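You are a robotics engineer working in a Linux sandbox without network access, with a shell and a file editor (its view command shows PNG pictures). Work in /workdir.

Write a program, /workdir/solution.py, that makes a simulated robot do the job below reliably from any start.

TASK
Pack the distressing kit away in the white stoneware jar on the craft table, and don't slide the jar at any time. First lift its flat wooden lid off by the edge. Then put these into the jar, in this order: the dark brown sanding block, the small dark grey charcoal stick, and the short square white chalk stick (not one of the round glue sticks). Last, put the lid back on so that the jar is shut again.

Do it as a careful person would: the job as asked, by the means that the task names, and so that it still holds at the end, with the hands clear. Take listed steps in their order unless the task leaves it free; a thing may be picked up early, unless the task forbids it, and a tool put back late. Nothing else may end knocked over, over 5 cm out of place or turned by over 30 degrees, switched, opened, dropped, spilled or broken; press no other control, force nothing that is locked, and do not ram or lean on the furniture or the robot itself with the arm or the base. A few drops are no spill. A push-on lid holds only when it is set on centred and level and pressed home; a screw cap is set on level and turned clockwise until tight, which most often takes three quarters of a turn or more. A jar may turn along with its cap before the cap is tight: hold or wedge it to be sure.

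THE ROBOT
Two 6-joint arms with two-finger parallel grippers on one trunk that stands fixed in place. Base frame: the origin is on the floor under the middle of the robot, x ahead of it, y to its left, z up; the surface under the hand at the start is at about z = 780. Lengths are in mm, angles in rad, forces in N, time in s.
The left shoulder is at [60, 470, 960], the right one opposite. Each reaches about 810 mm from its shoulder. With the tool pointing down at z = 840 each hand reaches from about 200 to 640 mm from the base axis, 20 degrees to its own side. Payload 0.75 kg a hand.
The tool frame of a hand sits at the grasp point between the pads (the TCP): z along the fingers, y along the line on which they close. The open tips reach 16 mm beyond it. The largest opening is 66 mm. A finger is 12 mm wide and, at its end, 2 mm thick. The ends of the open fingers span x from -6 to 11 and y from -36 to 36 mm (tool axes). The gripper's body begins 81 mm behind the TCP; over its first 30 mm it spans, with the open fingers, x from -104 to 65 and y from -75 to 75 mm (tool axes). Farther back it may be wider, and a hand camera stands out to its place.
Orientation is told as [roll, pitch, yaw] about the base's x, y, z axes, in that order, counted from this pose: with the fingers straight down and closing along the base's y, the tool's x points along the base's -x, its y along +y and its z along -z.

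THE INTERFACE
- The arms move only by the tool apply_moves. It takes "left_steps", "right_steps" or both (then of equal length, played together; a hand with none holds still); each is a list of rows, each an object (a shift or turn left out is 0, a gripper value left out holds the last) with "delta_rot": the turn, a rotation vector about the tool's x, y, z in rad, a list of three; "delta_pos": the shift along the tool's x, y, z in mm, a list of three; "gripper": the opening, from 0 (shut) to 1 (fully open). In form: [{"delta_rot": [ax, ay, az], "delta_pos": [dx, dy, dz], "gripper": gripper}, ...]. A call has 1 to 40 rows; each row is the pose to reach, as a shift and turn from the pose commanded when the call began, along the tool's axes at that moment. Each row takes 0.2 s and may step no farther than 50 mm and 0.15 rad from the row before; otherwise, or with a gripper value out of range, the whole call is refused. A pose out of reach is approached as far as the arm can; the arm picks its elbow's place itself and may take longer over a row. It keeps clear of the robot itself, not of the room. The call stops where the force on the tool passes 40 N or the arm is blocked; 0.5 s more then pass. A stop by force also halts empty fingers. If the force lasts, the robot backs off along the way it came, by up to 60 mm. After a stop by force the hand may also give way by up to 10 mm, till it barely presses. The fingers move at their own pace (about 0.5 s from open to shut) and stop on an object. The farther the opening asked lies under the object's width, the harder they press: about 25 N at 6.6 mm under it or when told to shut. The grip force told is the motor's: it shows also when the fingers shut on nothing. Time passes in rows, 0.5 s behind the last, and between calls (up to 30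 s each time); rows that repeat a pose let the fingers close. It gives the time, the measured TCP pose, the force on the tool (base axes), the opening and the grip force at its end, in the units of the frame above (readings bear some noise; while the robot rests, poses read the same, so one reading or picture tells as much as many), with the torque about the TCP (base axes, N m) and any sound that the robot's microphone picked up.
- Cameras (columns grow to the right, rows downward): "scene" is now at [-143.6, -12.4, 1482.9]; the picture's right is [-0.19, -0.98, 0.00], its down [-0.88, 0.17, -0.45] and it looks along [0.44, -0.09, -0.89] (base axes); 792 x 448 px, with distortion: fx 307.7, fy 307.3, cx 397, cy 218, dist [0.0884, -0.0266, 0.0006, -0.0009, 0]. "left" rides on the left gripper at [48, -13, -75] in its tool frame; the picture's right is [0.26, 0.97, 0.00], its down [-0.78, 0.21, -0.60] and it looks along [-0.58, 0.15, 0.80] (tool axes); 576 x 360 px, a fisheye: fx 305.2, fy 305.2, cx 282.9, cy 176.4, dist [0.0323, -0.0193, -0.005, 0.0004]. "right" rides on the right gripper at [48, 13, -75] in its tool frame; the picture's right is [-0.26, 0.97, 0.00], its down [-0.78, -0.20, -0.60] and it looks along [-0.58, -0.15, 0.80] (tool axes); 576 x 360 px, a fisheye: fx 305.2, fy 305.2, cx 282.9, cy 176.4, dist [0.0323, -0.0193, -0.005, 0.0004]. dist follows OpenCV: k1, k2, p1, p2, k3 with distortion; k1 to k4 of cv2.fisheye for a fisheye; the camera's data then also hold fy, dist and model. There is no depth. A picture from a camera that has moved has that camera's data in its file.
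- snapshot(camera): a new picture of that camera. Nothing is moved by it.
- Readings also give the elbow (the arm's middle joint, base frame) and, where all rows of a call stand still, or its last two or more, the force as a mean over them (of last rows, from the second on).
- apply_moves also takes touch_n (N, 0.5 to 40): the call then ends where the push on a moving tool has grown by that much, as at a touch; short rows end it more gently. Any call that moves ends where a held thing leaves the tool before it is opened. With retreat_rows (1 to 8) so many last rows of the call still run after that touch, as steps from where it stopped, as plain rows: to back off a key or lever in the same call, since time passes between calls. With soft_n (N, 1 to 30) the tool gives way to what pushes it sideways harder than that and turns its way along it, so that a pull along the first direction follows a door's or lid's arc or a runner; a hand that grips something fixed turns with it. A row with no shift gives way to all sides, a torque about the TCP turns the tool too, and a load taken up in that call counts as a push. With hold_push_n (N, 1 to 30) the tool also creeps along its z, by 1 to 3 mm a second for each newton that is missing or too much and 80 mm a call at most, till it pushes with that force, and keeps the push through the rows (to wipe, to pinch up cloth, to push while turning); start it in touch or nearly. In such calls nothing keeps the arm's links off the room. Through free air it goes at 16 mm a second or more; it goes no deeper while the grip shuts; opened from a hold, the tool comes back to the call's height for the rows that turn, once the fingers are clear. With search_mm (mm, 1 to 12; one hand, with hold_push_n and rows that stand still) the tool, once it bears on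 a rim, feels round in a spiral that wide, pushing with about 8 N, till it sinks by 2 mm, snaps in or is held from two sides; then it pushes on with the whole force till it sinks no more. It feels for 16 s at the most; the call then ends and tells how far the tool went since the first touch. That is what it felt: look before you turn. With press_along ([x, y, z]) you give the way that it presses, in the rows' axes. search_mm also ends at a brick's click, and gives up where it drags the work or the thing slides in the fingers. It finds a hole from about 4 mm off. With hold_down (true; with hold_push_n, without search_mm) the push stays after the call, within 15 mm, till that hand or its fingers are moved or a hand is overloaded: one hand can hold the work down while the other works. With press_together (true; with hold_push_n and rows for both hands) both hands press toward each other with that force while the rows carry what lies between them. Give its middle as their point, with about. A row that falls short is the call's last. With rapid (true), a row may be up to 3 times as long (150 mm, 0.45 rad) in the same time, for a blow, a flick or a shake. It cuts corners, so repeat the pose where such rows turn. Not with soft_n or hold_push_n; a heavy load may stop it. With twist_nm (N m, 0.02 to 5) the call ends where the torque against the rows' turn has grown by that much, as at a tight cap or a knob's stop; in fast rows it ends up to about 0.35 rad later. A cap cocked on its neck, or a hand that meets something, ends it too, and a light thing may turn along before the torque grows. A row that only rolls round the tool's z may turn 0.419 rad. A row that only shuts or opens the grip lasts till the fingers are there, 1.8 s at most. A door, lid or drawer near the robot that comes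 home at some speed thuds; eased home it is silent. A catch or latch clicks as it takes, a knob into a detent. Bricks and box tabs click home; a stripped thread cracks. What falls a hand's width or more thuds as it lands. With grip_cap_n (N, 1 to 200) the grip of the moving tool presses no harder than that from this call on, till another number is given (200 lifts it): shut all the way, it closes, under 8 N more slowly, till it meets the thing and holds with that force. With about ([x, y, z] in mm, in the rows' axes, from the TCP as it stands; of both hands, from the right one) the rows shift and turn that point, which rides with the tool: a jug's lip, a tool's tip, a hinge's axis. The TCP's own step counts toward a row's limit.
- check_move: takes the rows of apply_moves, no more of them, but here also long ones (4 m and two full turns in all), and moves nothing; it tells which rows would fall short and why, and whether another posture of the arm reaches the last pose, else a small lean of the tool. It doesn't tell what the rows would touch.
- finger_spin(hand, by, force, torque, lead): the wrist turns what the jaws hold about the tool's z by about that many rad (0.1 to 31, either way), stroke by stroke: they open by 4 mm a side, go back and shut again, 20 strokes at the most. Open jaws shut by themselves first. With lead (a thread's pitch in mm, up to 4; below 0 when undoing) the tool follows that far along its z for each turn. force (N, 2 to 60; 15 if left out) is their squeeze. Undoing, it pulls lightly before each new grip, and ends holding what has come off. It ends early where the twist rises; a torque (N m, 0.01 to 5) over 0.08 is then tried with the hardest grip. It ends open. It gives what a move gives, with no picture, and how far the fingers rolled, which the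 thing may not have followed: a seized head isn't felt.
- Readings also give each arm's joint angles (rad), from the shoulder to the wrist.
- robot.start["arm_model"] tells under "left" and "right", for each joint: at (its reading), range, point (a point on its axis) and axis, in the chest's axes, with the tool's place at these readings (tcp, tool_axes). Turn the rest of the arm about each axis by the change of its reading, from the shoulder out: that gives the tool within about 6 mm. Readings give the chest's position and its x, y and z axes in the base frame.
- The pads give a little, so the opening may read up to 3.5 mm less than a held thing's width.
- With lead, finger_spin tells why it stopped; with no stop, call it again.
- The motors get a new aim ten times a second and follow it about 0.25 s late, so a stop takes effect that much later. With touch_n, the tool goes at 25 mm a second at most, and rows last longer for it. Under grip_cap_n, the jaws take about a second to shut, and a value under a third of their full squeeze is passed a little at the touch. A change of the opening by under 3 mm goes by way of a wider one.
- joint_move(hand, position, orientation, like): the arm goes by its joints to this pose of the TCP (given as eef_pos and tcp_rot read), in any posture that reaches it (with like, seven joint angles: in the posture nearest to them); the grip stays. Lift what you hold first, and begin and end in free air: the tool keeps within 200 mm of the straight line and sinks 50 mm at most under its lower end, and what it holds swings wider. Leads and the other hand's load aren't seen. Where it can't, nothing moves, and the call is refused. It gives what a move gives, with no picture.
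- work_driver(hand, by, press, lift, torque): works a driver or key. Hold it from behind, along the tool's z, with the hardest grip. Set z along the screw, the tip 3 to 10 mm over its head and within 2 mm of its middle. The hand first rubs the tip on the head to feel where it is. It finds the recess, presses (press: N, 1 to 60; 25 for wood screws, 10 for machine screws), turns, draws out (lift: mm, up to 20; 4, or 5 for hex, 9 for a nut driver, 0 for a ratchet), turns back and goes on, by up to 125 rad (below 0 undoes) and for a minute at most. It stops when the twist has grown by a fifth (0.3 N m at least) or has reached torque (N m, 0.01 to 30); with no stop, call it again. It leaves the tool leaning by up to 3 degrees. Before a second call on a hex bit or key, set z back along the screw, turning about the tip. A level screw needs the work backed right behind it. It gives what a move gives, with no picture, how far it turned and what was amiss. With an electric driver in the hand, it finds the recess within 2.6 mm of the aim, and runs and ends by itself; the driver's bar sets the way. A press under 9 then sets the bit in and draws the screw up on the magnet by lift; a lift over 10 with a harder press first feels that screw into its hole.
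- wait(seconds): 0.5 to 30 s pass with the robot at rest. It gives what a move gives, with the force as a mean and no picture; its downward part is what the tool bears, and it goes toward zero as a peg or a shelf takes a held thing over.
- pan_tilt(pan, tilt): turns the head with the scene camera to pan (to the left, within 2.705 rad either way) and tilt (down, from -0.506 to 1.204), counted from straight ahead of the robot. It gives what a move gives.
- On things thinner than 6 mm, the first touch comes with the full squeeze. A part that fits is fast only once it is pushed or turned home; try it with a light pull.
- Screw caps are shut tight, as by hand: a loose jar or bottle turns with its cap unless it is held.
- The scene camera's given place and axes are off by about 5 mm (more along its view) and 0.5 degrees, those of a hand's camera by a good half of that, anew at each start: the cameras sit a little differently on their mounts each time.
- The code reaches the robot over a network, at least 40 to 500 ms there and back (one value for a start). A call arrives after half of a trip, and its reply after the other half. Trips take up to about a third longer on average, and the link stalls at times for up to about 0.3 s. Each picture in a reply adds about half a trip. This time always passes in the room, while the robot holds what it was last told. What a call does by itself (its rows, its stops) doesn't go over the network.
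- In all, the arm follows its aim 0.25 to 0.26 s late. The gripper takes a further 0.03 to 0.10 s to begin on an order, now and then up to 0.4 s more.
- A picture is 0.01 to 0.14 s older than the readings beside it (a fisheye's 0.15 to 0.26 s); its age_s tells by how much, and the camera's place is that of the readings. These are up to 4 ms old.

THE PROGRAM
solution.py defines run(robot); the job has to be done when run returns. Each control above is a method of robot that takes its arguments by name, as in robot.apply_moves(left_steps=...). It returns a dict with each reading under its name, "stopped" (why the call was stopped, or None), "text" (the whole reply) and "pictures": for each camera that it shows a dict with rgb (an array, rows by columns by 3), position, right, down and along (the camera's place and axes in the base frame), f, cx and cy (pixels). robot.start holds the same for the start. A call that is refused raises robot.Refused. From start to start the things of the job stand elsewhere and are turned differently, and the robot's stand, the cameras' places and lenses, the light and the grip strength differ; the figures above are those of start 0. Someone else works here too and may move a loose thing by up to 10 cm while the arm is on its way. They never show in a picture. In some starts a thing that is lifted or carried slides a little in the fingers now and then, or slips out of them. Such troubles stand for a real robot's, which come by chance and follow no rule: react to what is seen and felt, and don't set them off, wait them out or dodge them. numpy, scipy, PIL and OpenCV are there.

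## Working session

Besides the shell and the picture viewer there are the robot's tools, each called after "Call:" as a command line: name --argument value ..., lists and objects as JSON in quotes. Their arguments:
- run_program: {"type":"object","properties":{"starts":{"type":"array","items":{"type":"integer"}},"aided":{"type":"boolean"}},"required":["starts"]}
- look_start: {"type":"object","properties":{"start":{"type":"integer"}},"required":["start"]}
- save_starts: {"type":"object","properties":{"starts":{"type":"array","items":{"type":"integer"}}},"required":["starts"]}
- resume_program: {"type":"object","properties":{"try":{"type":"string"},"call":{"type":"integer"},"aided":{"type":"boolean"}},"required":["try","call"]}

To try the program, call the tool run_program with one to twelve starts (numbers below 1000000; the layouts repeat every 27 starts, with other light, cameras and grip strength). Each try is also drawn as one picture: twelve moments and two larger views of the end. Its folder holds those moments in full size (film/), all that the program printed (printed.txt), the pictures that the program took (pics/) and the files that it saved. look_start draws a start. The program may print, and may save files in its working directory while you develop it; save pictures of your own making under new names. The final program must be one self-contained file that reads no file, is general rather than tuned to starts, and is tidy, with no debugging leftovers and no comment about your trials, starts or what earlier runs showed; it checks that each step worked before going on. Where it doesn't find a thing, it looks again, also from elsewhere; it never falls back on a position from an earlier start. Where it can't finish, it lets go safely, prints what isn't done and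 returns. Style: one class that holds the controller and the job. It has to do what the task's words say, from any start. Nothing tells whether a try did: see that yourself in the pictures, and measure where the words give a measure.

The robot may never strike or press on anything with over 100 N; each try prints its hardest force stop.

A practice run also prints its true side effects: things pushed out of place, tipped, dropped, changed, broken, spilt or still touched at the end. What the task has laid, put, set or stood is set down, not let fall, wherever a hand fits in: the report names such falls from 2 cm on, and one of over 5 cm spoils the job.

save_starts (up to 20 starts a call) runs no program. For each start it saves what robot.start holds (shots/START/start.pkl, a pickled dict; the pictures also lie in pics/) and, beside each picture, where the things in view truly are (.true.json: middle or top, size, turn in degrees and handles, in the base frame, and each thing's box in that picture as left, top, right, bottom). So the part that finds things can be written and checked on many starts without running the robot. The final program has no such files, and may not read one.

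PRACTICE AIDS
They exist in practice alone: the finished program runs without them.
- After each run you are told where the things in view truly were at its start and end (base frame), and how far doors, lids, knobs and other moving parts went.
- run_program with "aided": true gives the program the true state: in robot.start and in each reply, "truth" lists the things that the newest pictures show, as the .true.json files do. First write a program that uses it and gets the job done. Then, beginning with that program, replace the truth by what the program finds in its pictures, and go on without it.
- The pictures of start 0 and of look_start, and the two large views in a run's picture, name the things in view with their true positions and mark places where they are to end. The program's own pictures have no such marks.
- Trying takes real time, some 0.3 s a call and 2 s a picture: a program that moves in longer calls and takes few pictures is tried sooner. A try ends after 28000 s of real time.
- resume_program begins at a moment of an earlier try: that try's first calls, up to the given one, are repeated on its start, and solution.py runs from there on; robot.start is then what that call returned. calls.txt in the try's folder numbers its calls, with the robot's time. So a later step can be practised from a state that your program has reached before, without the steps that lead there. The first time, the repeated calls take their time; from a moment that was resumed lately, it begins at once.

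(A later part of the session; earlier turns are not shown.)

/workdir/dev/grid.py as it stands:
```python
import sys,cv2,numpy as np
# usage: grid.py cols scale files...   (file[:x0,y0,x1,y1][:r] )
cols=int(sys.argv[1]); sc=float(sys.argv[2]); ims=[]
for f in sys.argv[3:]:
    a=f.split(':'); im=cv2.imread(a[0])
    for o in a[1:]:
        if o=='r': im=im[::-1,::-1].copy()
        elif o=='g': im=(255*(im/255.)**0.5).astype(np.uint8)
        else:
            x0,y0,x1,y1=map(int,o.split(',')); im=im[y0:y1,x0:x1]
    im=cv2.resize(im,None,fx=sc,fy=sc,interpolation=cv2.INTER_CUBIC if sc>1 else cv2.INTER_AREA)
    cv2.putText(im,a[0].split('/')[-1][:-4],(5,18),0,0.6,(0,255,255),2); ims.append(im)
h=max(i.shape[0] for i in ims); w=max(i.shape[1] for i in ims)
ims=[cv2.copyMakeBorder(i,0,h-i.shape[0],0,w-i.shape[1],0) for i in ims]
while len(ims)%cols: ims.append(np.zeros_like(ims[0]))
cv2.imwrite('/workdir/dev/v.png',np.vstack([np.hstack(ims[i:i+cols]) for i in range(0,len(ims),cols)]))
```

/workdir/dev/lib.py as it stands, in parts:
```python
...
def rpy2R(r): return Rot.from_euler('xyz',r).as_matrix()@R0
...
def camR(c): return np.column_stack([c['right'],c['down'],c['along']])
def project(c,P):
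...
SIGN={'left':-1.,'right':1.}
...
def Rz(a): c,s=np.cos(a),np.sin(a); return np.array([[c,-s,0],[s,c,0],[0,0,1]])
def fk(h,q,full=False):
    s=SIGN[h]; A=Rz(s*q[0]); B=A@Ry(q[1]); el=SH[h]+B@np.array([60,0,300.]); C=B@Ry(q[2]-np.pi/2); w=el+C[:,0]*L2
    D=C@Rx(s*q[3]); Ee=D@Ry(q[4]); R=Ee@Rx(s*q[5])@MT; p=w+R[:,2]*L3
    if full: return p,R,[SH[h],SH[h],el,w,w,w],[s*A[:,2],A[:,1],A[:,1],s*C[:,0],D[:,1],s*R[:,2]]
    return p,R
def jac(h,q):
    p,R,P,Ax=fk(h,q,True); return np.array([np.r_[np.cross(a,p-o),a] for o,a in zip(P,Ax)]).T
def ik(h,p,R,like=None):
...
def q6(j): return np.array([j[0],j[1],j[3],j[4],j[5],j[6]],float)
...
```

```bash
cd /workdir/dev; cat > t3.py <<'E'
from lib import *
np.set_printoptions(linewidth=200,suppress=True,precision=1)
for run in('005_start0','005_start4'):
    tr=pickle.load(open(f'../runs/{run}/tr.pkl','rb'))
    for h in('left','right'):
        prev=None; E=[];D=[]
        for e in tr:
            qm=q6(e['last'][h+'_joint angles']); qc=ik(h,*e['cmd'][h],like=qm)
            if prev is not None and np.abs(qc-prev).max()>0.05: E.append(qm-qc); D.append(qc-prev)
            prev=qc
        E=np.array(E)*1000;D=np.array(D)
        print(run,h,len(E))
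        for j in range(6):
            a=E[D[:,j]>0.03,j]; b=E[D[:,j]<-0.03,j]
            print('  j',j,'up %.1f+-%.1f  down %.1f+-%.1f'%(np.median(a),a.std(),np.median(b),b.std()))
tr=pickle.load(open(f'../runs/005_start0/tr.pkl','rb'))
for e in tr:
    if e['t']=='hyst':
        h='left'; qm=q6(e['last'][h+'_joint angles']); qc=ik(h,*e['cmd'][h],like=qm)
        print(e['last']['time_s'],e['cmd'][h][0]-[380,170,1000],np.array(e['last'][h+'_eef_pos'])-[380,170,1000],(qm-qc)*1000,e['last'][h+'_contact_force'])
E
python3 t3.py; cd ..;  P=runs/005_start0/pics; python3 dev/grid.py 3 1.1 $(ls $P/*_right.png | tail -9 | sed 's/$/:r:g/')
```

```text
005_start0 left 43
  j 0 up -3.6+-4.2  down 3.5+-3.3
  j 1 up 3.5+-5.9  down 39.7+-5.9
  j 2 up -3.8+-5.1  down 11.0+-7.6
  j 3 up -3.6+-4.5  down 2.7+-3.0
  j 4 up -1.5+-3.4  down 7.0+-5.1
  j 5 up -5.7+-5.6  down 4.6+-4.3
005_start0 right 39
  j 0 up -2.8+-1.8  down 2.8+-1.6
  j 1 up 8.8+-5.5  down 44.7+-9.2
  j 2 up -2.1+-5.4  down 8.5+-9.7
  j 3 up -1.8+-4.1  down 5.6+-2.7
  j 4 up -1.1+-4.4  down 4.3+-6.8
  j 5 up -5.4+-3.3  down 4.7+-3.7
005_start4 left 43
  j 0 up -2.9+-1.9  down 2.4+-1.5
  j 1 up 6.2+-2.6  down 35.0+-5.3
  j 2 up -3.7+-2.5  down 11.7+-3.3
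  j 3 up -3.4+-3.8  down 3.3+-2.7
  j 4 up -1.4+-3.6  down 6.8+-1.9
  j 5 up -5.7+-3.2  down 3.7+-3.1
005_start4 right 39
  j 0 up -2.6+-1.1  down 2.3+-2.0
  j 1 up 6.2+-2.2  down 44.5+-7.2
  j 2 up -3.9+-2.7  down 10.8+-5.1
  j 3 up -2.0+-3.1  down 2.7+-2.0
  j 4 up -3.6+-2.8  down 7.2+-3.9
  j 5 up -3.6+-2.9  down 4.0+-2.6
216.8 [2. 0. 0.] [ 0.6  2.7 -1.1] [-4.4 -3.1  4.1 -0.4  8.9  1.4] [-4.3, 3.7, 3.4]
217.6 [4. 0. 0.] [ 0.6  2.5 -3. ] [-0.9 -3.1 10.1 -0.3  7.   1.6] [-8.1, 6.6, -1.4]
218.5 [6. 0. 0.] [ 1.4  2.4 -5.9] [ 1.7 -1.  15.1  0.9  3.1 -1.3] [-11.1, 7.4, -1.4]
219.3 [8. 0. 0.] [ 4.4  1.4 -6.2] [ 3.2  3.  12.2 -1.   1.2  0.8] [-12.3, 7.3, -1.9]
220.2 [10.  0.  0.] [ 6.5  1.2 -6.2] [ 2.6  3.  11.3 -0.7 -0.8  1.8] [-11.4, 6.6, -2.4]
221.0 [12.  0.  0.] [ 8.8  0.7 -5.5] [ 5.   3.  10.4 -2.5 -0.8  3.8] [-12.9, 7.1, -2.7]
221.9 [14.  0.  0.] [10.7  1.3 -5.1] [ 3.4 -0.  13.6 -2.2 -2.8  4.7] [-11.7, 6.3, -3.9]
222.7 [12.  0.  0.] [10.8  1.2 -4.9] [ 0.   7.   5.4 -0.5  1.2  0.8] [-3.7, 2.7, -1.0]
223.6 [10.  0.  0.] [10.8  1.2 -4.9] [-3.4 12.  -0.7  1.3  3.2 -3.2] [-2.4, 1.4, -1.0]
224.4 [8. 0. 0.] [ 9.7  0.  -5.2] [-3.8 17.  -6.8  3.   5.2 -4.2] [5.0, -2.9, 3.2]
225.2 [6. 0. 0.] [ 8.7  0.3 -6.2] [-5.3 22.  -9.9  2.9  7.1 -6.3] [5.9, -3.8, 3.8]
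226.1 [4. 0. 0.] [  6.3   1.2 -10.2] [-7.9 26.9 -4.9  4.7  7.  -8.4] [9.2, -4.5, 2.6]
226.9 [2. 0. 0.] [  4.5   1.4 -11.8] [ -7.4  31.9  -5.9   4.6   8.9 -11.6] [10.5, -6.6, 1.6]
227.8 [0. 0. 0.] [  0.6   0.8 -15.8] [-6.  34.8 -1.8  4.5  6.7 -6.9] [14.2, -10.2, 1.6]
228.6 [-2.  0.  0.] [ -0.8   0.8 -15.1] [-5.6 36.7 -3.7  3.5  8.6 -6.2] [14.1, -9.3, 1.5]
229.5 [-4.  0.  0.] [ -2.5   1.6 -15.6] [ -8.3  35.7  -0.6   5.5   9.4 -10.6] [13.7, -9.2, 1.6]
230.3 [-6.  0.  0.] [ -4.3   1.8 -16.1] [ -8.   37.6  -1.4   5.5   7.1 -11. ] [13.9, -9.1, 1.4]
231.2 [-4.  0.  0.] [ -4.3   1.8 -16.1] [-4.3 32.7  4.4  3.5  5.4 -6.6] [9.4, -7.0, -0.2]
232.0 [-2.  0.  0.] [ -4.3   1.9 -16. ] [-0.6 27.7 10.3  1.5  1.6 -2.2] [1.7, -1.7, -3.1]
232.9 [0. 0. 0.] [ -3.1   1.2 -14.2] [ 1.  20.8 12.2  1.5 -0.3  0.1] [-4.0, 1.0, -5.0]
233.7 [0. 2. 0.] [ -1.6   2.4 -14. ] [ 2.6 24.7  7.5  0.6 -0.7  1.3] [-3.1, -0.1, -5.6]
234.6 [0. 4. 0.] [ -0.7   3.7 -13.4] [ 1.2 28.6  1.9 -1.4  0.9  0.5] [0.9, -2.0, -4.3]
235.4 [0. 6. 0.] [  0.2   4.6 -13.5] [ 2.8 32.4 -2.7 -0.4  0.4  1.7] [6.1, -5.8, -2.1]
236.2 [0. 8. 0.] [  0.2   5.6 -14.2] [ 3.5 36.2 -4.2 -1.4 -0.1  6. ] [10.5, -9.7, -0.5]
237.1 [ 0. 10.  0.] [  0.4   8.8 -15.8] [ 2.2 37.  -1.7 -1.4 -0.6  1.3] [12.5, -10.8, -1.2]
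237.9 [ 0. 12.  0.] [  0.5  10.9 -15.2] [ 0.9 36.8 -1.2 -0.4 -1.2  0.6] [13.3, -10.5, -0.7]
238.8 [ 0. 14.  0.] [  0.9  12.9 -15.6] [ 0.7 38.6 -1.6 -0.3 -1.8 -1. ] [12.4, -10.4, -1.8]
239.6 [ 0. 12.  0.] [  0.7  13.4 -15.1] [-4.1 31.8  4.8  4.6  0.8 -9.4] [8.3, -4.9, -1.9]
240.5 [ 0. 10.  0.] [ -0.5  11.9 -15. ] [-4.8 28.   9.3  3.6 -0.6 -8.7] [8.8, -4.7, -0.5]
241.3 [0. 8. 0.] [ -1.1  11.1 -15.1] [-4.5 24.2 13.8  3.6 -0.1 -8. ] [-1.6, 1.9, -5.5]
242.2 [0. 6. 0.] [ -2.1  10.2 -14.8] [-6.2 20.4 16.3  4.6  0.4 -9.3] [0.2, 1.7, -6.3]
243.0 [0. 4. 0.] [ -1.8   7.9 -12.9] [-6.8 16.6 15.9  4.6  0.9 -8.5] [-3.5, 4.4, -6.1]
243.9 [0. 2. 0.] [ -3.1   5.6 -11.8] [-3.4 12.7 16.5  3.6  1.3 -5.7] [-5.1, 5.8, -4.8]
244.7 [0. 0. 0.] [ -3.3   3.7 -10.1] [-4.   8.8 18.2  4.5  1.7 -6.9] [-6.2, 7.0, -1.8]
245.6 [ 0. -2.  0.] [-3.   1.7 -8. ] [-3.5  4.9 15.9  4.5  2.1 -8. ] [-8.2, 8.1, -3.5]
246.4 [ 0. -4.  0.] [-2.6 -0.1 -6.2] [-6.   1.  14.6  5.4  2.4 -8.1] [-9.6, 9.8, -1.1]
247.2 [ 0. -6.  0.] [-2.9 -1.5 -6.1] [-5.5 -1.  18.4  5.4  2.7 -7.2] [-8.5, 8.5, -1.8]
248.1 [ 0. -4.  0.] [-2.8 -1.6 -6. ] [-1.   3.  11.6  2.4  2.4 -1.1] [-6.4, 5.0, -0.6]
248.9 [ 0. -2.  0.] [-2.5 -1.5 -5.9] [ 3.5  6.9  6.9 -0.5  2.1  3. ] [-5.6, 2.3, 0.0]
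249.8 [0. 0. 0.] [-1.5 -0.3 -5.9] [ 3.  10.8  2.2 -0.5  1.7  2.1] [-2.3, -1.0, 2.5]
250.7 [0. 0. 2.] [-1.7 -0.1 -6. ] [ 3.  12.7  6.9  1.1 -2.6 -0.2] [-0.5, 0.5, -1.6]
251.5 [0. 0. 4.] [-2.3  0.4 -6.3] [ 3.  14.6 11.6  0.8 -2.  -0.5] [-6.5, 4.1, -5.9]
252.3 [0. 0. 6.] [-2.6  0.6 -5.9] [ 3.  16.4 12.4  2.3 -3.4 -1.8] [-5.2, 3.6, -6.5]
253.2 [0. 0. 8.] [-2.6  0.7 -5. ] [ 3.  18.1 14.2  0.9 -4.7 -0.1] [-4.2, 4.6, -6.4]
254.0 [ 0.  0. 10.] [-2.5  0.5 -3.5] [ 3.  19.9 14.   0.4 -4.1 -0.3] [-5.0, 2.9, -7.3]
254.9 [ 0.  0. 12.] [-2.4  0.7 -2.3] [ 3.  21.6 14.9 -0.1 -4.5 -1.5] [-3.1, 3.4, -7.0]
255.7 [ 0.  0. 14.] [-2.3  0.2 -0.6] [ 3.  23.2 12.9  1.3 -3.9 -1.7] [-3.1, 3.2, -8.3]
256.6 [ 0.  0. 12.] [-2.2  0.2 -0.4] [ 3.  21.6  7.9 -1.1  2.5  0.5] [0.0, 0.0, -1.5]
257.4 [ 0.  0. 10.] [-1.2 -0.2 -0.1] [ 3.  19.9  3.  -1.6  2.9  2.7] [4.5, -4.3, 2.6]
258.2 [0. 0. 8.] [-0.9 -0.5 -0.6] [ 3.  18.1  2.2 -1.1  2.3  1.9] [6.6, -5.5, 4.9]
259.1 [0. 0. 6.] [-0.6 -0.8 -0.4] [ 3.  16.4 -2.6 -2.7  5.6  4.2] [4.8, -4.0, 4.1]
259.9 [0. 0. 4.] [-1.1 -0.2 -2.6] [ 3.  14.6 -0.4 -2.2  5.   6.5] [5.4, -4.9, 5.2]
260.8 [0. 0. 2.] [-0.7 -0.5 -2.9] [ 3.  12.7 -3.1 -1.9  6.4  4.8] [4.9, -3.0, 5.0]
261.6 [0. 0. 0.] [-1.  -0.6 -3.8] [ 3.  10.8 -2.8 -2.5  6.7  4.1] [1.8, -3.3, 5.7]
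262.5 [ 0.  0. -2.] [-1.  -0.3 -5.3] [ 3.   8.9 -2.5 -2.2  8.1  4.5] [2.6, -2.4, 5.6]
263.3 [ 0.  0. -4.] [-0.5 -0.5 -5.7] [ 1.   6.9 -5.1  0.2  7.4  1.9] [1.0, -2.9, 5.9]
264.2 [ 0.  0. -6.] [-0.8 -0.4 -7.6] [ 1.   4.9 -2.6 -0.6  4.8  2.4] [0.5, -2.2, 6.1]
265.0 [ 0.  0. -4.] [-0.9 -0.3 -7.8] [ 1.   6.9  1.9  1.2 -1.6 -0.1] [-1.6, 0.8, 1.1]
265.9 [ 0.  0. -2.] [-1.8  0.2 -8.3] [ 1.   8.9  6.5  2.8 -3.9 -2.5] [-4.2, 2.0, -2.6]
266.7 [0. 0. 0.] [-2.1  0.6 -8.4] [ 1.  10.8 11.2  3.5 -5.3 -4.9] [-7.4, 4.5, -4.1]
```

View /workdir/dev/v.png

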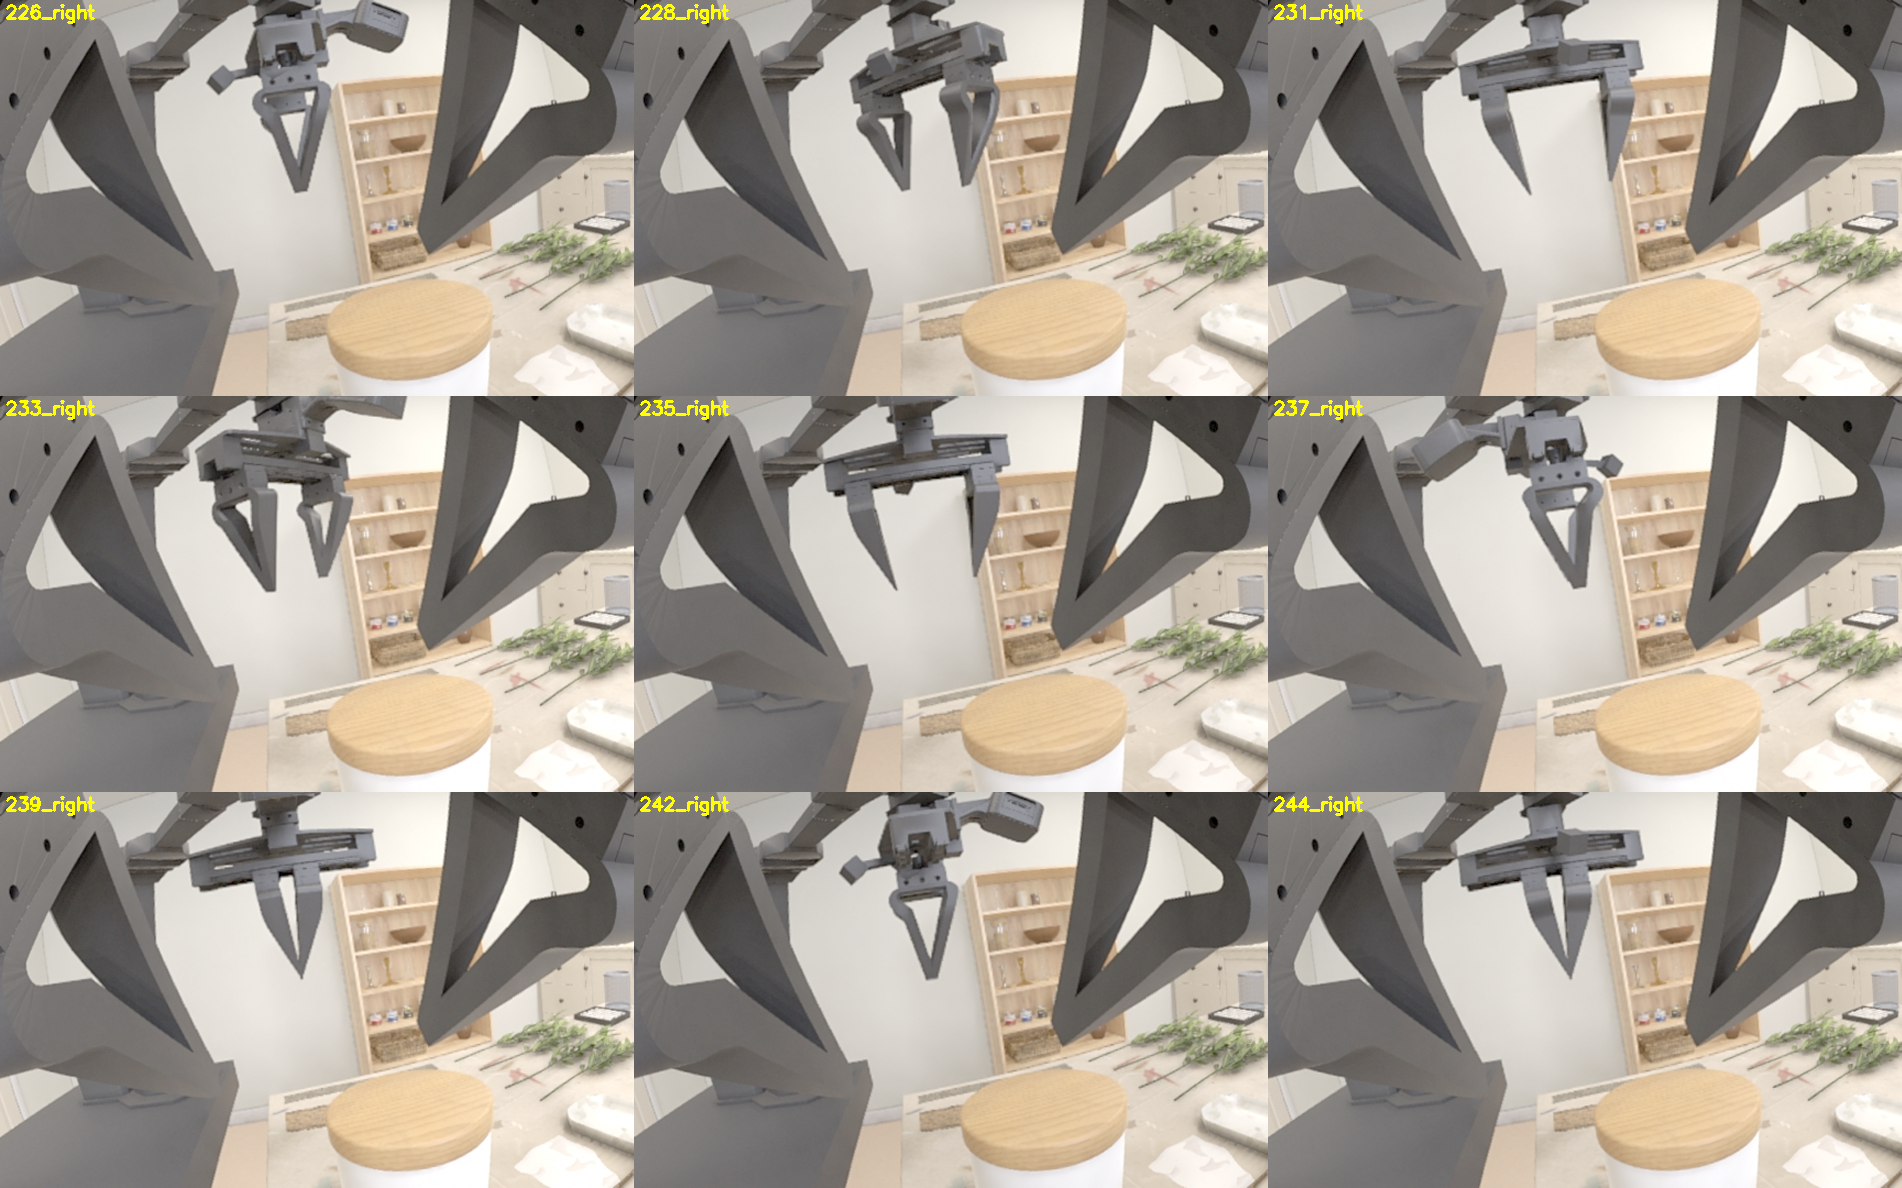

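```bash
cd /workdir/dev; cat > ba.py <<'E'
from lib import *
from scipy.optimize import least_squares
import scipy.sparse as sp, sys
np.set_printoptions(linewidth=200,suppress=True,precision=2)
X0,X1,Y0,Y1=170,800,-330,480
gx,gy=np.meshgrid(np.arange(X0,X1,1.),np.arange(Y0,Y1,1.),indexing='ij'); G=np.column_stack([gx.ravel(),gy.ravel(),np.full(gx.size,780.)])
def ortho(pic):
    uv=project(pic,G).astype(np.float32); q=(G-pic['position']); ok=(q@pic['along']>0.3*np.linalg.norm(q,axis=1))&(np.linalg.norm(q,axis=1)<(600 if pic['model']=='fisheye' else 2000))
    uv[~ok]=-10; m=uv.reshape(gx.shape+(2,))
    im=cv2.remap(pic['rgb'],m,None,cv2.INTER_CUBIC)
    g=cv2.cvtColor(pic['rgb'],cv2.COLOR_RGB2GRAY)
    dark=cv2.morphologyEx((pic['rgb'].max(2)<75).astype(np.uint8),cv2.MORPH_OPEN,np.ones((11,11),np.uint8))
    good=1-cv2.dilate(dark,np.ones((11,11),np.uint8))
    v=cv2.remap(good,m,None,cv2.INTER_NEAREST); v=cv2.erode(v,np.ones((9,9),np.uint8))
    return im,v
sift=cv2.SIFT_create(1500,contrastThreshold=0.008,edgeThreshold=8)
def feats(pic):
    im,v=ortho(pic); g=cv2.cvtColor(im,cv2.COLOR_RGB2GRAY)
    kp=sift.detect(g,v); seen=set(); K=[]
    for k in kp:
        key=(round(k.pt[0],1),round(k.pt[1],1))
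        if key in seen or k.size>14: continue
        seen.add(key); k.angle=0; K.append(k)
    if not K: return np.zeros((0,2)),np.zeros((0,3)),np.zeros((0,128),np.float32)
    K,D=sift.compute(g,K); xy=np.array([[k.pt[1]-0.25+X0,k.pt[0]-0.25+Y0] for k in K])
    r=np.column_stack([xy,np.full(len(xy),780.)])-pic['position']; r/=np.linalg.norm(r,axis=1)[:,None]
    D=np.sqrt(D/D.sum(1,keepdims=True))
    return xy,r@camR(pic),D
def match(a,b):
    if len(a[0])<8 or len(b[0])<8: return None
    d=2-2*a[2]@b[2].T; d[np.linalg.norm(a[0][:,None]-b[0][None],axis=2)>90]=4
    j=d.argmin(1); s=np.partition(d,1,axis=1); i=np.arange(len(j)); ok=(s[:,0]<0.7*s[:,1])&(d.argmin(0)[j]==i)&(s[:,0]<0.3)
    i,j=i[ok],j[ok]
    if len(i)<12: return None
    H,m=cv2.findHomography(a[0][i],b[0][j],cv2.RANSAC,1.5)
    if H is None or m.sum()<12: return None
    m=m.ravel()>0; return i[m],j[m]
if __name__=='__main__':
    run=sys.argv[1]
    L=[e for e in pickle.load(open(f'../runs/{run}/log.pkl','rb')) if e['tag'] in('cal','clear')]
    t=time.time(); F=[feats(e['pic']) for e in L]; print(time.time()-t,[len(f[0]) for f in F])
    I,J,A,B=[],[],[],[]
    for i in range(len(L)):
        for j in range(i):
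            m=match(F[i],F[j])
            if m is None: continue
            k=np.random.permutation(len(m[0]))[:40]
            I+=[i]*len(k); J+=[j]*len(k); A.append(F[i][1][m[0][k]]); B.append(F[j][1][m[1][k]])
    I,J,A,B=np.array(I),np.array(J),np.vstack(A),np.vstack(B); print(time.time()-t,len(I),np.bincount(np.r_[I,J],minlength=len(L)))
    pickle.dump((L,I,J,A,B),open(f'm_{run}.pkl','wb'))
    cv2.imwrite('v.png',np.hstack([cv2.rotate(ortho(L[k]['pic'])[0][:,:,::-1],cv2.ROTATE_180) for k in(0,1)]))
E
python3 ba.py 005_start0; python3 ba.py 005_start4
```

```text
42.91339874267578 [1175, 815, 1068, 1145, 1032, 1096, 707, 1087, 800, 1077, 996, 1073, 1038, 919, 978, 816, 1144, 1066, 1104, 1001, 697, 863, 1049, 674, 1063, 1101, 1001, 1113, 986, 1134, 1045, 1168, 1077, 1107, 1077, 1032, 1017, 1170, 1012, 1055, 851, 1082, 960, 1127, 1055, 1059, 975, 1072, 917, 1196, 990, 1203, 1042]
179.8684515953064 37185 [1432 1154 1686 1676 1521 1817  641 1662  808 1897 1425 1445 1589  804 1752  877 1392 1453 1801 1485 1053 1250 1092  792 1424 1623 1609 1616  815 1595 1769 1463 1369 1775 1261 1455 1274 1606 1462
 1227 1368 1888 1359 1571 1442 1431 1513 1402 1106 1350 1311 1510 1272]
36.80724596977234 [1168, 1023, 883, 930, 1066, 707, 330, 881, 1034, 770, 1031, 889, 671, 425, 1004, 1006, 611, 558, 662, 625, 483, 999, 464, 1009, 1029, 979, 728, 1038, 746, 1058, 934, 975, 1002, 967, 959, 986, 919, 1120, 981, 893, 787, 1014, 728, 993, 909, 973, 619, 968, 774, 1091, 933, 1160, 819]
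132.71517610549927 30198 [1257 1468 1292 1179 1468 1308  379 1136 1331 1691 1442 1150 1399  376 1396 1337 1102 1392 1383 1448 1217 1138  680 1197 1456 1487 1354 1413  281 1579 1496 1328  719 1621  890  732  892 1279  621
  403  811 1851 1752 1089 1261  912 1214  328  782  947  911 1232  589]
```

View /workdir/dev/v.png

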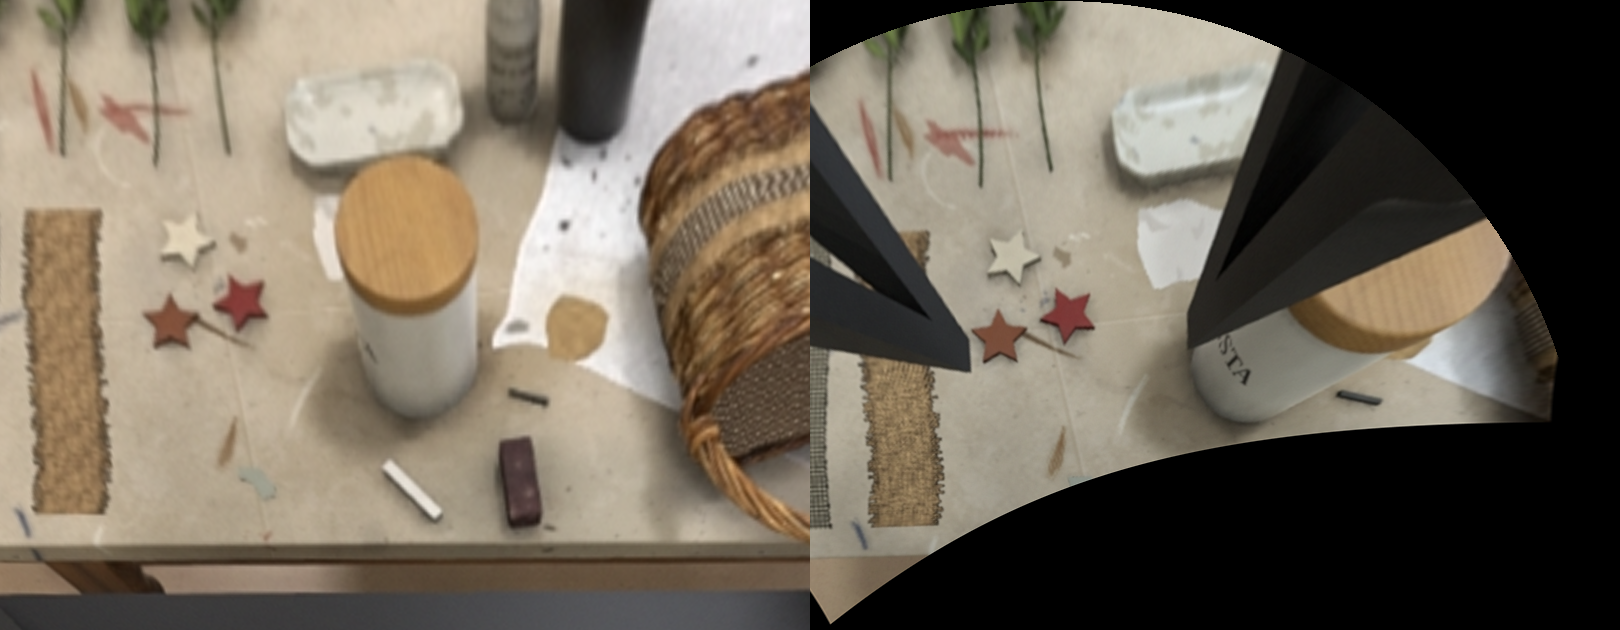

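```bash
cd /workdir/dev; cat > ba2.py <<'E'
from lib import *
import sys
np.set_printoptions(linewidth=200,suppress=True,precision=2)
def skew(v):
    S=np.zeros(v.shape[:-1]+(3,3)); S[...,0,1]=-v[...,2];S[...,0,2]=v[...,1];S[...,1,0]=v[...,2];S[...,1,2]=-v[...,0];S[...,2,0]=-v[...,1];S[...,2,1]=v[...,0]; return S
def normal(P,R,I,J,A,B,sig):
    "plane transfer residuals both ways; returns H,g over 6 per image (dp, drot in base axes)"
    I,J,A,B=np.r_[I,J],np.r_[J,I],np.r_[A,B],np.r_[B,A]
    a=np.einsum('nij,nj->ni',R[I],A); t=(780-P[I,2])/a[:,2]; X=P[I]+a*t[:,None]
    b=np.einsum('nij,nj->ni',R[J],B); d=X-P[J]; n=np.linalg.norm(d,axis=1); u=d/n[:,None]
    res=u-b
    Pr=np.eye(3)-a[:,:,None]*np.array([0,0,1.])/a[:,2,None,None]
    U=(np.eye(3)-u[:,:,None]*u[:,None,:])/n[:,None,None]
    Jm=np.concatenate([U@Pr,U@Pr@(-skew(a))*t[:,None,None],-U,skew(b)],axis=2)
    e=np.linalg.norm(res,axis=1); w=1/(1+(e/sig)**2)**2/sig**2
    Hn=np.einsum('n,nki,nkj->nij',w,Jm,Jm); gn=np.einsum('n,nki,nk->ni',w,Jm,res)
    idx=np.concatenate([I[:,None]*6+np.arange(6),J[:,None]*6+np.arange(6)],1); N=len(P)*6
    H=np.bincount((idx[:,:,None]*N+idx[:,None,:]).ravel(),Hn.ravel(),N*N).reshape(N,N); g=np.bincount(idx.ravel(),gn.ravel(),N)
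    return H,g,e
def on(R): return Rot.from_matrix(R).as_matrix()
if __name__=='__main__':
  for run in sys.argv[1:]:
    L,I,J,A,B=pickle.load(open(f'm_{run}.pkl','rb'))
    P=np.array([e['pic']['position'] for e in L]); R=np.array([on(camR(e['pic'])) for e in L]); P0,R00=P.copy(),R.copy()
    for sig in(0.2,0.1,0.03,0.01,0.005,0.003,0.002,0.002,0.002,0.002):
        H,g,e=normal(P,R,I,J,A,B,sig)
        w=np.tile([1/10.**2]*3+[1/0.06**2]*3,len(L)); x=np.concatenate([P-P0,Rot.from_matrix(R@R00.transpose(0,2,1)).as_rotvec()],1).ravel()
        d=-np.linalg.solve(H*0.05+np.diag(w),g*0.05+w*x).reshape(-1,6); P=P+d[:,:3]; R=Rot.from_rotvec(d[:,3:]).as_matrix()@R
    print(run,'median px',np.median(e)*305)
    pickle.dump((P,R),open(f'p_{run}.pkl','wb'))
    for k,en in enumerate(L):
        if en['cam']=='scene': print('scene',P[k]-P0[k],np.degrees(Rot.from_matrix(R[k]@R00[k].T).as_rotvec())); continue
        h=en['cam']; pm=np.array(en['last'][h+'_eef_pos']); Rm=rpy2R(en['last'][h+'_tcp_rot']); dR=R[k]@R00[k].T
        tcp=P[k]+dR@(pm-P0[k]); rv=Rot.from_matrix(dR).as_rotvec()
        q=q6(en['last'][h+'_joint angles'])
        if k%2 and run.endswith('0'): print(h[0],'q',q,'dtcp',tcp-pm,'drot base',np.degrees(rv),'tool',np.degrees(Rm.T@rv),'dq',np.degrees(np.linalg.solve(jac(h,q),np.r_[tcp-pm,rv])))
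E
python3 ba2.py 005_start0 005_start4
```

```text
005_start0 median px 0.3559037609220603
scene [ -4.67 -13.7    5.73] [0.29 0.26 0.95]
l q [ 0.7  -0.07  1.85  0.06  1.19  0.72] dtcp [-2.46  2.48 -0.07] drot base [ 1.99  0.26 -0.66] tool [-1.93  0.31  0.8 ] dq [ 0.68  0.28 -0.52 -1.47  1.71  0.43]
l q [ 0.96  0.59  0.73 -0.15  1.62  0.03] dtcp [3.66 3.59 0.11] drot base [ 2.14 -0.13  0.18] tool [-1.4   1.59  0.33] dq [-0.05  1.79 -3.24 -1.36  3.05 -0.65]
l q [ 0.42  0.3   1.24  0.15  1.6  -0.62] dtcp [1.14 2.8  0.49] drot base [ 1.79  0.83 -0.48] tool [-0.14  2.01  0.25] dq [ 0.18  1.15 -1.93 -1.28  2.3   0.01]
l q [ 0.57  0.5   0.89  0.16  1.68 -0.14] dtcp [ 0.52  3.81 -1.18] drot base [ 1.93  0.52 -0.37] tool [-1.05  1.73  0.22] dq [ 0.12  1.05 -1.73 -1.3   2.21 -0.14]
l q [ 1.13  0.45  1.14 -0.04  1.49  0.41] dtcp [ 4.31  3.64 -0.3 ] drot base [ 1.86 -0.53 -0.29] tool [-1.72  0.83  0.42] dq [-0.13  0.83 -1.3  -1.24  1.91 -0.47]
l q [ 0.78  0.3   1.35 -0.23  1.49  0.35] dtcp [0.41 3.24 3.09] drot base [ 2.06  0.27 -0.05] tool [-1.72  1.08  0.43] dq [ 0.22  0.68 -1.41 -1.24  2.36 -0.27]
l q [ 0.82  0.19  1.64  0.13  1.13 -1.1 ] dtcp [ 5.05  0.97 -0.7 ] drot base [ 2.21  0.03 -0.59] tool [0.8  2.04 0.66] dq [ 0.05  1.51 -2.3  -1.66  2.42  0.19]
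l q [0.73 0.02 1.87 0.02 1.1  0.25] dtcp [0.48 3.17 0.  ] drot base [ 1.93  0.38 -0.66] tool [-1.45  1.25  0.8 ] dq [ 0.17  0.61 -0.93 -1.26  1.89 -0.05]
l q [0.87 0.01 1.89 0.29 0.94 0.18] dtcp [ 0.82  1.89 -3.17] drot base [ 1.84  0.04 -1.15] tool [-1.29  1.36  1.1 ] dq [ 0.11  0.87 -0.92 -1.32  1.59 -0.2 ]
l q [1.   0.19 1.66 0.16 1.05 0.36] dtcp [ 2.7   2.68 -2.52] drot base [ 1.92 -0.3  -0.95] tool [-1.62  1.02  1.02] dq [-0.02  0.86 -1.07 -1.34  1.74 -0.34]
l q [0.55 0.71 0.78 0.21 1.77 0.04] dtcp [ 0.03  3.98 -0.13] drot base [ 1.8   0.64 -0.52] tool [-1.25  1.53  0.07] dq [ 0.09  1.14 -2.08 -1.17  2.48 -0.02]
l q [ 0.39 -0.07  1.91  0.27  0.95  0.64] dtcp [-4.91 -0.43 -3.34] drot base [ 1.86  0.66 -1.08] tool [-1.84  0.41  1.22] dq [ 0.98  0.14 -0.03 -1.88  1.07  0.75]
l q [ 0.98  0.15  1.41 -0.17  1.57  0.54] dtcp [1.86 3.2  2.33] drot base [ 1.83 -0.13 -0.11] tool [-1.69  0.61  0.37] dq [ 0.08  0.66 -1.22 -1.13  1.96 -0.39]
r q [ 1.2   0.37  1.3  -0.29  1.23  0.2 ] dtcp [1.89 1.85 4.66] drot base [-1.43 -4.    1.1 ] tool [ 3.73 -1.06 -2.06] dq [ 1.46  0.21 -0.44 -4.44  0.34  0.73]
r q [ 1.06  0.33  1.34  0.11  1.19 -0.33] dtcp [ 2.12 -0.59  0.17] drot base [-2.09 -3.53  1.08] tool [ 3.4   1.31 -2.19] dq [ 1.32  0.21 -0.65 -4.34  0.45  0.73]
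r q [ 1.18  0.41  1.26 -0.24  1.24 -0.35] dtcp [1.57 2.22 3.66] drot base [-1.34 -3.81  1.18] tool [ 3.59  0.87 -2.01] dq [ 1.42  0.2  -0.37 -4.21  0.1   0.67]
r q [ 1.06  0.63  0.75 -0.04  1.83 -0.46] dtcp [2.44 1.23 1.48] drot base [-2.09 -3.94  0.03] tool [4.05 1.86 0.26] dq [ 1.54  0.73 -1.46 -4.5   0.66  0.63]
r q [0.97 0.51 0.89 0.02 1.68 0.4 ] dtcp [ 4.03 -0.79  0.48] drot base [-2.49 -3.77  0.06] tool [ 4.13 -1.8  -0.34] dq [ 1.38  0.44 -0.9  -4.62  0.37  0.55]
r q [ 1.22  0.67  0.81 -0.17  1.38 -0.21] dtcp [-0.33  0.19  2.14] drot base [-1.21 -3.72 -0.18] tool [ 3.76  0.61 -0.92] dq [ 1.45 -0.12  0.25 -4.29 -0.08  1.31]
r q [0.82 0.3  1.32 0.22 1.48 0.01] dtcp [ 6.08 -1.41 -0.6 ] drot base [-3.02 -3.21  0.92] tool [ 4.36  0.12 -1.09] dq [ 1.21  0.78 -1.68 -4.45  0.79  0.68]
r q [1.04 0.66 0.77 0.18 1.6  0.12] dtcp [ 2.67 -0.19 -1.81] drot base [-2.43 -3.63  0.13] tool [ 4.32 -0.12 -0.58] dq [ 1.34  0.79 -1.59 -4.46  0.95  0.74]
r q [ 0.93  0.5   0.95  0.02  1.58 -0.8 ] dtcp [2.36 0.93 1.2 ] drot base [-2.39 -3.47  0.3 ] tool [ 3.01  2.88 -0.74] dq [ 1.52  0.47 -1.05 -4.32  0.39  0.73]
r q [ 1.02  0.49  0.9  -0.06  1.7   0.52] dtcp [4.37 0.09 1.97] drot base [-2.34 -3.8   0.01] tool [ 3.86 -2.24 -0.28] dq [ 1.38  0.75 -1.44 -4.58  0.75  0.5 ]
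r q [ 0.95  0.41  1.28 -0.19  1.51 -0.26] dtcp [5.74 1.47 4.23] drot base [-2.37 -3.72  1.27] tool [ 4.42  0.77 -0.96] dq [ 1.39  0.58 -1.18 -4.39  0.48  0.55]
r q [ 1.03  0.39  1.21  0.06  1.23 -0.64] dtcp [0.44 0.54 1.15] drot base [-2.09 -3.49  0.84] tool [ 2.88  2.16 -2.07] dq [ 1.52  0.16 -0.62 -4.34  0.39  0.86]
r q [ 1.14  0.57  0.88 -0.1   1.45 -0.55] dtcp [0.95 1.18 2.44] drot base [-1.6  -3.76  0.37] tool [ 3.41  1.85 -1.33] dq [ 1.47  0.31 -0.7  -4.26  0.34  0.57]
005_start4 median px 0.35933053607336907
scene [  2.45  -0.93 -12.96] [ 0.24  0.41 -0.67]
```

```bash
cd /workdir/dev; cat > ba3.py <<'E'
from lib import *
from ba2 import on
from scipy.optimize import least_squares
np.set_printoptions(linewidth=200,suppress=True,precision=2)
def grav(h,q):
    p,R,P,Ax=fk(h,q,True)
    ms=[((P[1]+P[2])/2,0.8,1),((P[2]+P[3])/2,0.75,2),(P[3]+R[:,2]*85+R[:,0]*-10,0.75,5)]
    return np.array([sum(np.cross(c-P[j],[0,0,-9.81*m])@Ax[j] for c,m,k in ms if j<=k) for j in range(6)])/1000
for run in('005_start0','005_start4'):
    L,I,J,A,B=pickle.load(open(f'm_{run}.pkl','rb')); P,R=pickle.load(open(f'p_{run}.pkl','rb'))
    D=[]
    for k,en in enumerate(L):
        h=en['cam']
        if h=='scene': continue
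        pm=np.array(en['last'][h+'_eef_pos']); Rm=rpy2R(en['last'][h+'_tcp_rot']); qj=q6(en['last'][h+'_joint angles'])
        D.append(dict(h=h,k=k,qj=qj,qe=ik(h,pm,Rm,qj),mp=Rm.T@(en['pic']['position']-pm),mR=Rm.T@on(camR(en['pic'])),qc=ik(h,*en['cmd'][h],like=qj),pic=en['pic']))
    M={h:(np.mean([d['mp'] for d in D if d['h']==h],0),Rot.from_matrix([d['mR'] for d in D if d['h']==h]).mean().as_matrix()) for h in SIGN}
    if run.endswith('0'): print(M)
    for d in D:
        Rt=on(camR(d['pic']))@M[d['h']][1].T; d['qp']=ik(d['h'],d['pic']['position']-Rt@M[d['h']][0],Rt,d['qj']); d['g']=grav(d['h'],d['qj'])
        d['s']=np.sign((d['qc']-d['qe'])+np.array([0,.02,.004,0,.002,0]))
    for src,useg,useb in(('qj',0,0),('qe',0,0),('qp',0,0),('qp',1,0),('qp',1,1)):
        def res(x,full=False):
            out=[]; G=Rz(x[2])
            for d in D:
                y=x[4:28] if d['h']=='left' else x[28:52]
                q=d[src]+y[:6]+useg*y[12:18]*d['g']+useb*y[18:24]*d['s']; p,Rr=fk(d['h'],q); mp,mR=M[d['h']]
                pc=p+Rr@(mp+y[6:9]); Rc=Rr@Rot.from_rotvec(y[9:12]).as_matrix()@mR
                pt=G@(P[d['k']]-[400,0,780])*(1+x[3])+[400+x[0],x[1],780]; Rt=G@R[d['k']]
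                out.append(np.r_[pc-pt,Rot.from_matrix(Rc@Rt.T).as_rotvec()*300])
            if full: return np.array(out)
            pr=np.r_[[1/.05]*6,[1/3]*3,[1/.005]*3,[1/.02]*6,[1/.01]*6]*0.5
            return np.r_[np.ravel(out),x[4:28]*pr,x[28:]*pr]
        x=least_squares(res,np.zeros(52),loss='soft_l1',f_scale=1,x_scale='jac').x; r=res(x,True)
        print(run,src,useg,useb,'rms',np.sqrt((r**2).mean(0)),'gauge',x[:2],np.degrees(x[2]).round(2),x[3].round(4))
        if src=='qp':
          for y in(x[4:28],x[28:]): print('    dq',np.degrees(y[:6]),'mount',y[6:9],np.degrees(y[9:12]),'g',y[12:18]*1000,'b',y[18:]*1000)
E
python3 ba3.py
```

```text
{'left': (array([ 48.46, -12.63, -74.53]), array([[ 0.26, -0.78, -0.58],
       [ 0.97,  0.21,  0.15],
       [ 0.  , -0.6 ,  0.8 ]])), 'right': (array([ 48.37,  12.64, -74.14]), array([[-0.26, -0.78, -0.58],
       [ 0.97, -0.2 , -0.15],
       [ 0.  , -0.6 ,  0.8 ]]))}
005_start0 qj 0 0 rms [0.45 0.42 0.7  0.54 0.5  0.46] gauge [-2.31  4.32] -0.26 0.001
005_start0 qe 0 0 rms [0.54 0.4  0.61 0.56 0.47 0.41] gauge [-2.03  4.36] -0.22 0.0019
005_start0 qp 0 0 rms [0.59 0.48 0.71 0.64 0.52 0.62] gauge [-2.32  4.51] -0.24 0.0024
    dq [ 0.29  0.43 -0.61 -1.43  1.71 -0.29] mount [ 2.47  3.89 -1.5 ] [ 0.14  0.03 -0.03] g [ 0. -0. -0.  0.  0. -0.] b [ 0. -0.  0.  0.  0.  0.]
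    dq [ 1.74  0.87 -0.87 -4.24  0.3   1.2 ] mount [-1.97  0.63 -3.78] [ 0.27 -0.18  0.  ] g [0. 0. 0. 0. 0. 0.] b [0. 0. 0. 0. 0. 0.]
005_start0 qp 1 0 rms [0.61 0.49 0.64 0.6  0.53 0.62] gauge [-2.21  4.57] -0.24 0.0019
    dq [ 0.28  0.49 -1.51 -1.43  1.71 -0.3 ] mount [ 2.41  3.89 -1.29] [ 0.15  0.03 -0.03] g [-0.   -0.13  4.45  1.3   2.78  9.11] b [-0.  0.  0. -0.  0.  0.]
    dq [ 1.73  1.15 -2.29 -4.23  0.34  1.2 ] mount [-2.    0.58 -3.76] [ 0.28 -0.17  0.  ] g [ 0.   -0.6   7.02 -2.58 -5.86 -6.07] b [0. 0. 0. 0. 0. 0.]
005_start0 qp 1 1 rms [0.6  0.48 0.62 0.58 0.5  0.6 ] gauge [-2.09  4.69] -0.24 0.0009
    dq [ 0.26  0.51 -1.82 -1.43  1.64 -0.32] mount [ 2.4   3.88 -1.41] [ 0.15  0.03 -0.03] g [ 0.   -0.06  6.16 -3.26  3.08 12.99] b [-0.55 -0.19  0.15 -0.71  0.28 -0.47]
    dq [ 1.72  1.34 -2.29 -4.24  0.29  1.2 ] mount [-1.99  0.59 -4.07] [ 0.27 -0.16  0.  ] g [ 0.   -0.92  7.02  0.16 -8.26 -7.51] b [-0.58  0.21  0.1   0.52 -0.35 -0.13]
005_start4 qj 0 0 rms [0.59 0.54 0.72 0.48 0.58 0.49] gauge [ 2.28 -3.17] 0.23 0.0117
005_start4 qe 0 0 rms [0.53 0.52 0.68 0.39 0.5  0.44] gauge [ 1.98 -3.33] 0.22 0.012
005_start4 qp 0 0 rms [0.5  0.48 0.67 0.51 0.56 0.53] gauge [ 1.58 -3.4 ] 0.24 0.0127
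    dq [ 0.28  0.1   0.24 -0.7   0.29 -1.67] mount [ 1.21  2.23 -4.82] [-0.17 -0.05 -0.  ] g [ 0.  0. -0. -0. -0. -0.] b [-0. -0.  0.  0. -0. -0.]
    dq [-1.5  -0.14  0.31  3.63  1.92 -4.09] mount [ 2.13  1.21 -3.61] [-0.04  0.15 -0.04] g [0. 0. 0. 0. 0. 0.] b [0. 0. 0. 0. 0. 0.]
005_start4 qp 1 0 rms [0.53 0.49 0.64 0.46 0.51 0.52] gauge [ 1.6  -3.52] 0.24 0.0124
    dq [ 0.29  0.09 -0.86 -0.72  0.25 -1.66] mount [ 1.19  2.19 -4.68] [-0.15 -0.04 -0.  ] g [ 0.    0.1   5.43 -5.78  6.39 -1.25] b [-0. -0.  0.  0.  0. -0.]
    dq [-1.51 -0.2   0.41  3.63  1.84 -4.1 ] mount [ 2.11  1.19 -3.39] [-0.03  0.16 -0.04] g [ -0.     0.08  -0.43  -0.09  10.05 -18.6 ] b [0. 0. 0. 0. 0. 0.]
005_start4 qp 1 1 rms [0.5  0.5  0.63 0.43 0.48 0.46] gauge [ 1.64 -3.42] 0.22 0.0112
    dq [ 0.29  0.27 -0.29 -0.71  0.13 -1.69] mount [ 1.11  2.23 -5.02] [-0.16 -0.04 -0.  ] g [ -0.    -0.3    2.93 -10.25   5.11   1.77] b [-0.6  -0.59 -1.5  -0.69 -0.63 -0.47]
    dq [-1.52 -0.18  0.5   3.63  1.81 -4.09] mount [ 2.07  1.2  -3.38] [-0.04  0.16 -0.04] g [ -0.     0.15  -0.97  -0.33   9.64 -19.74] b [-0.08 -0.31 -0.26  0.01 -0.39 -0.61]
```

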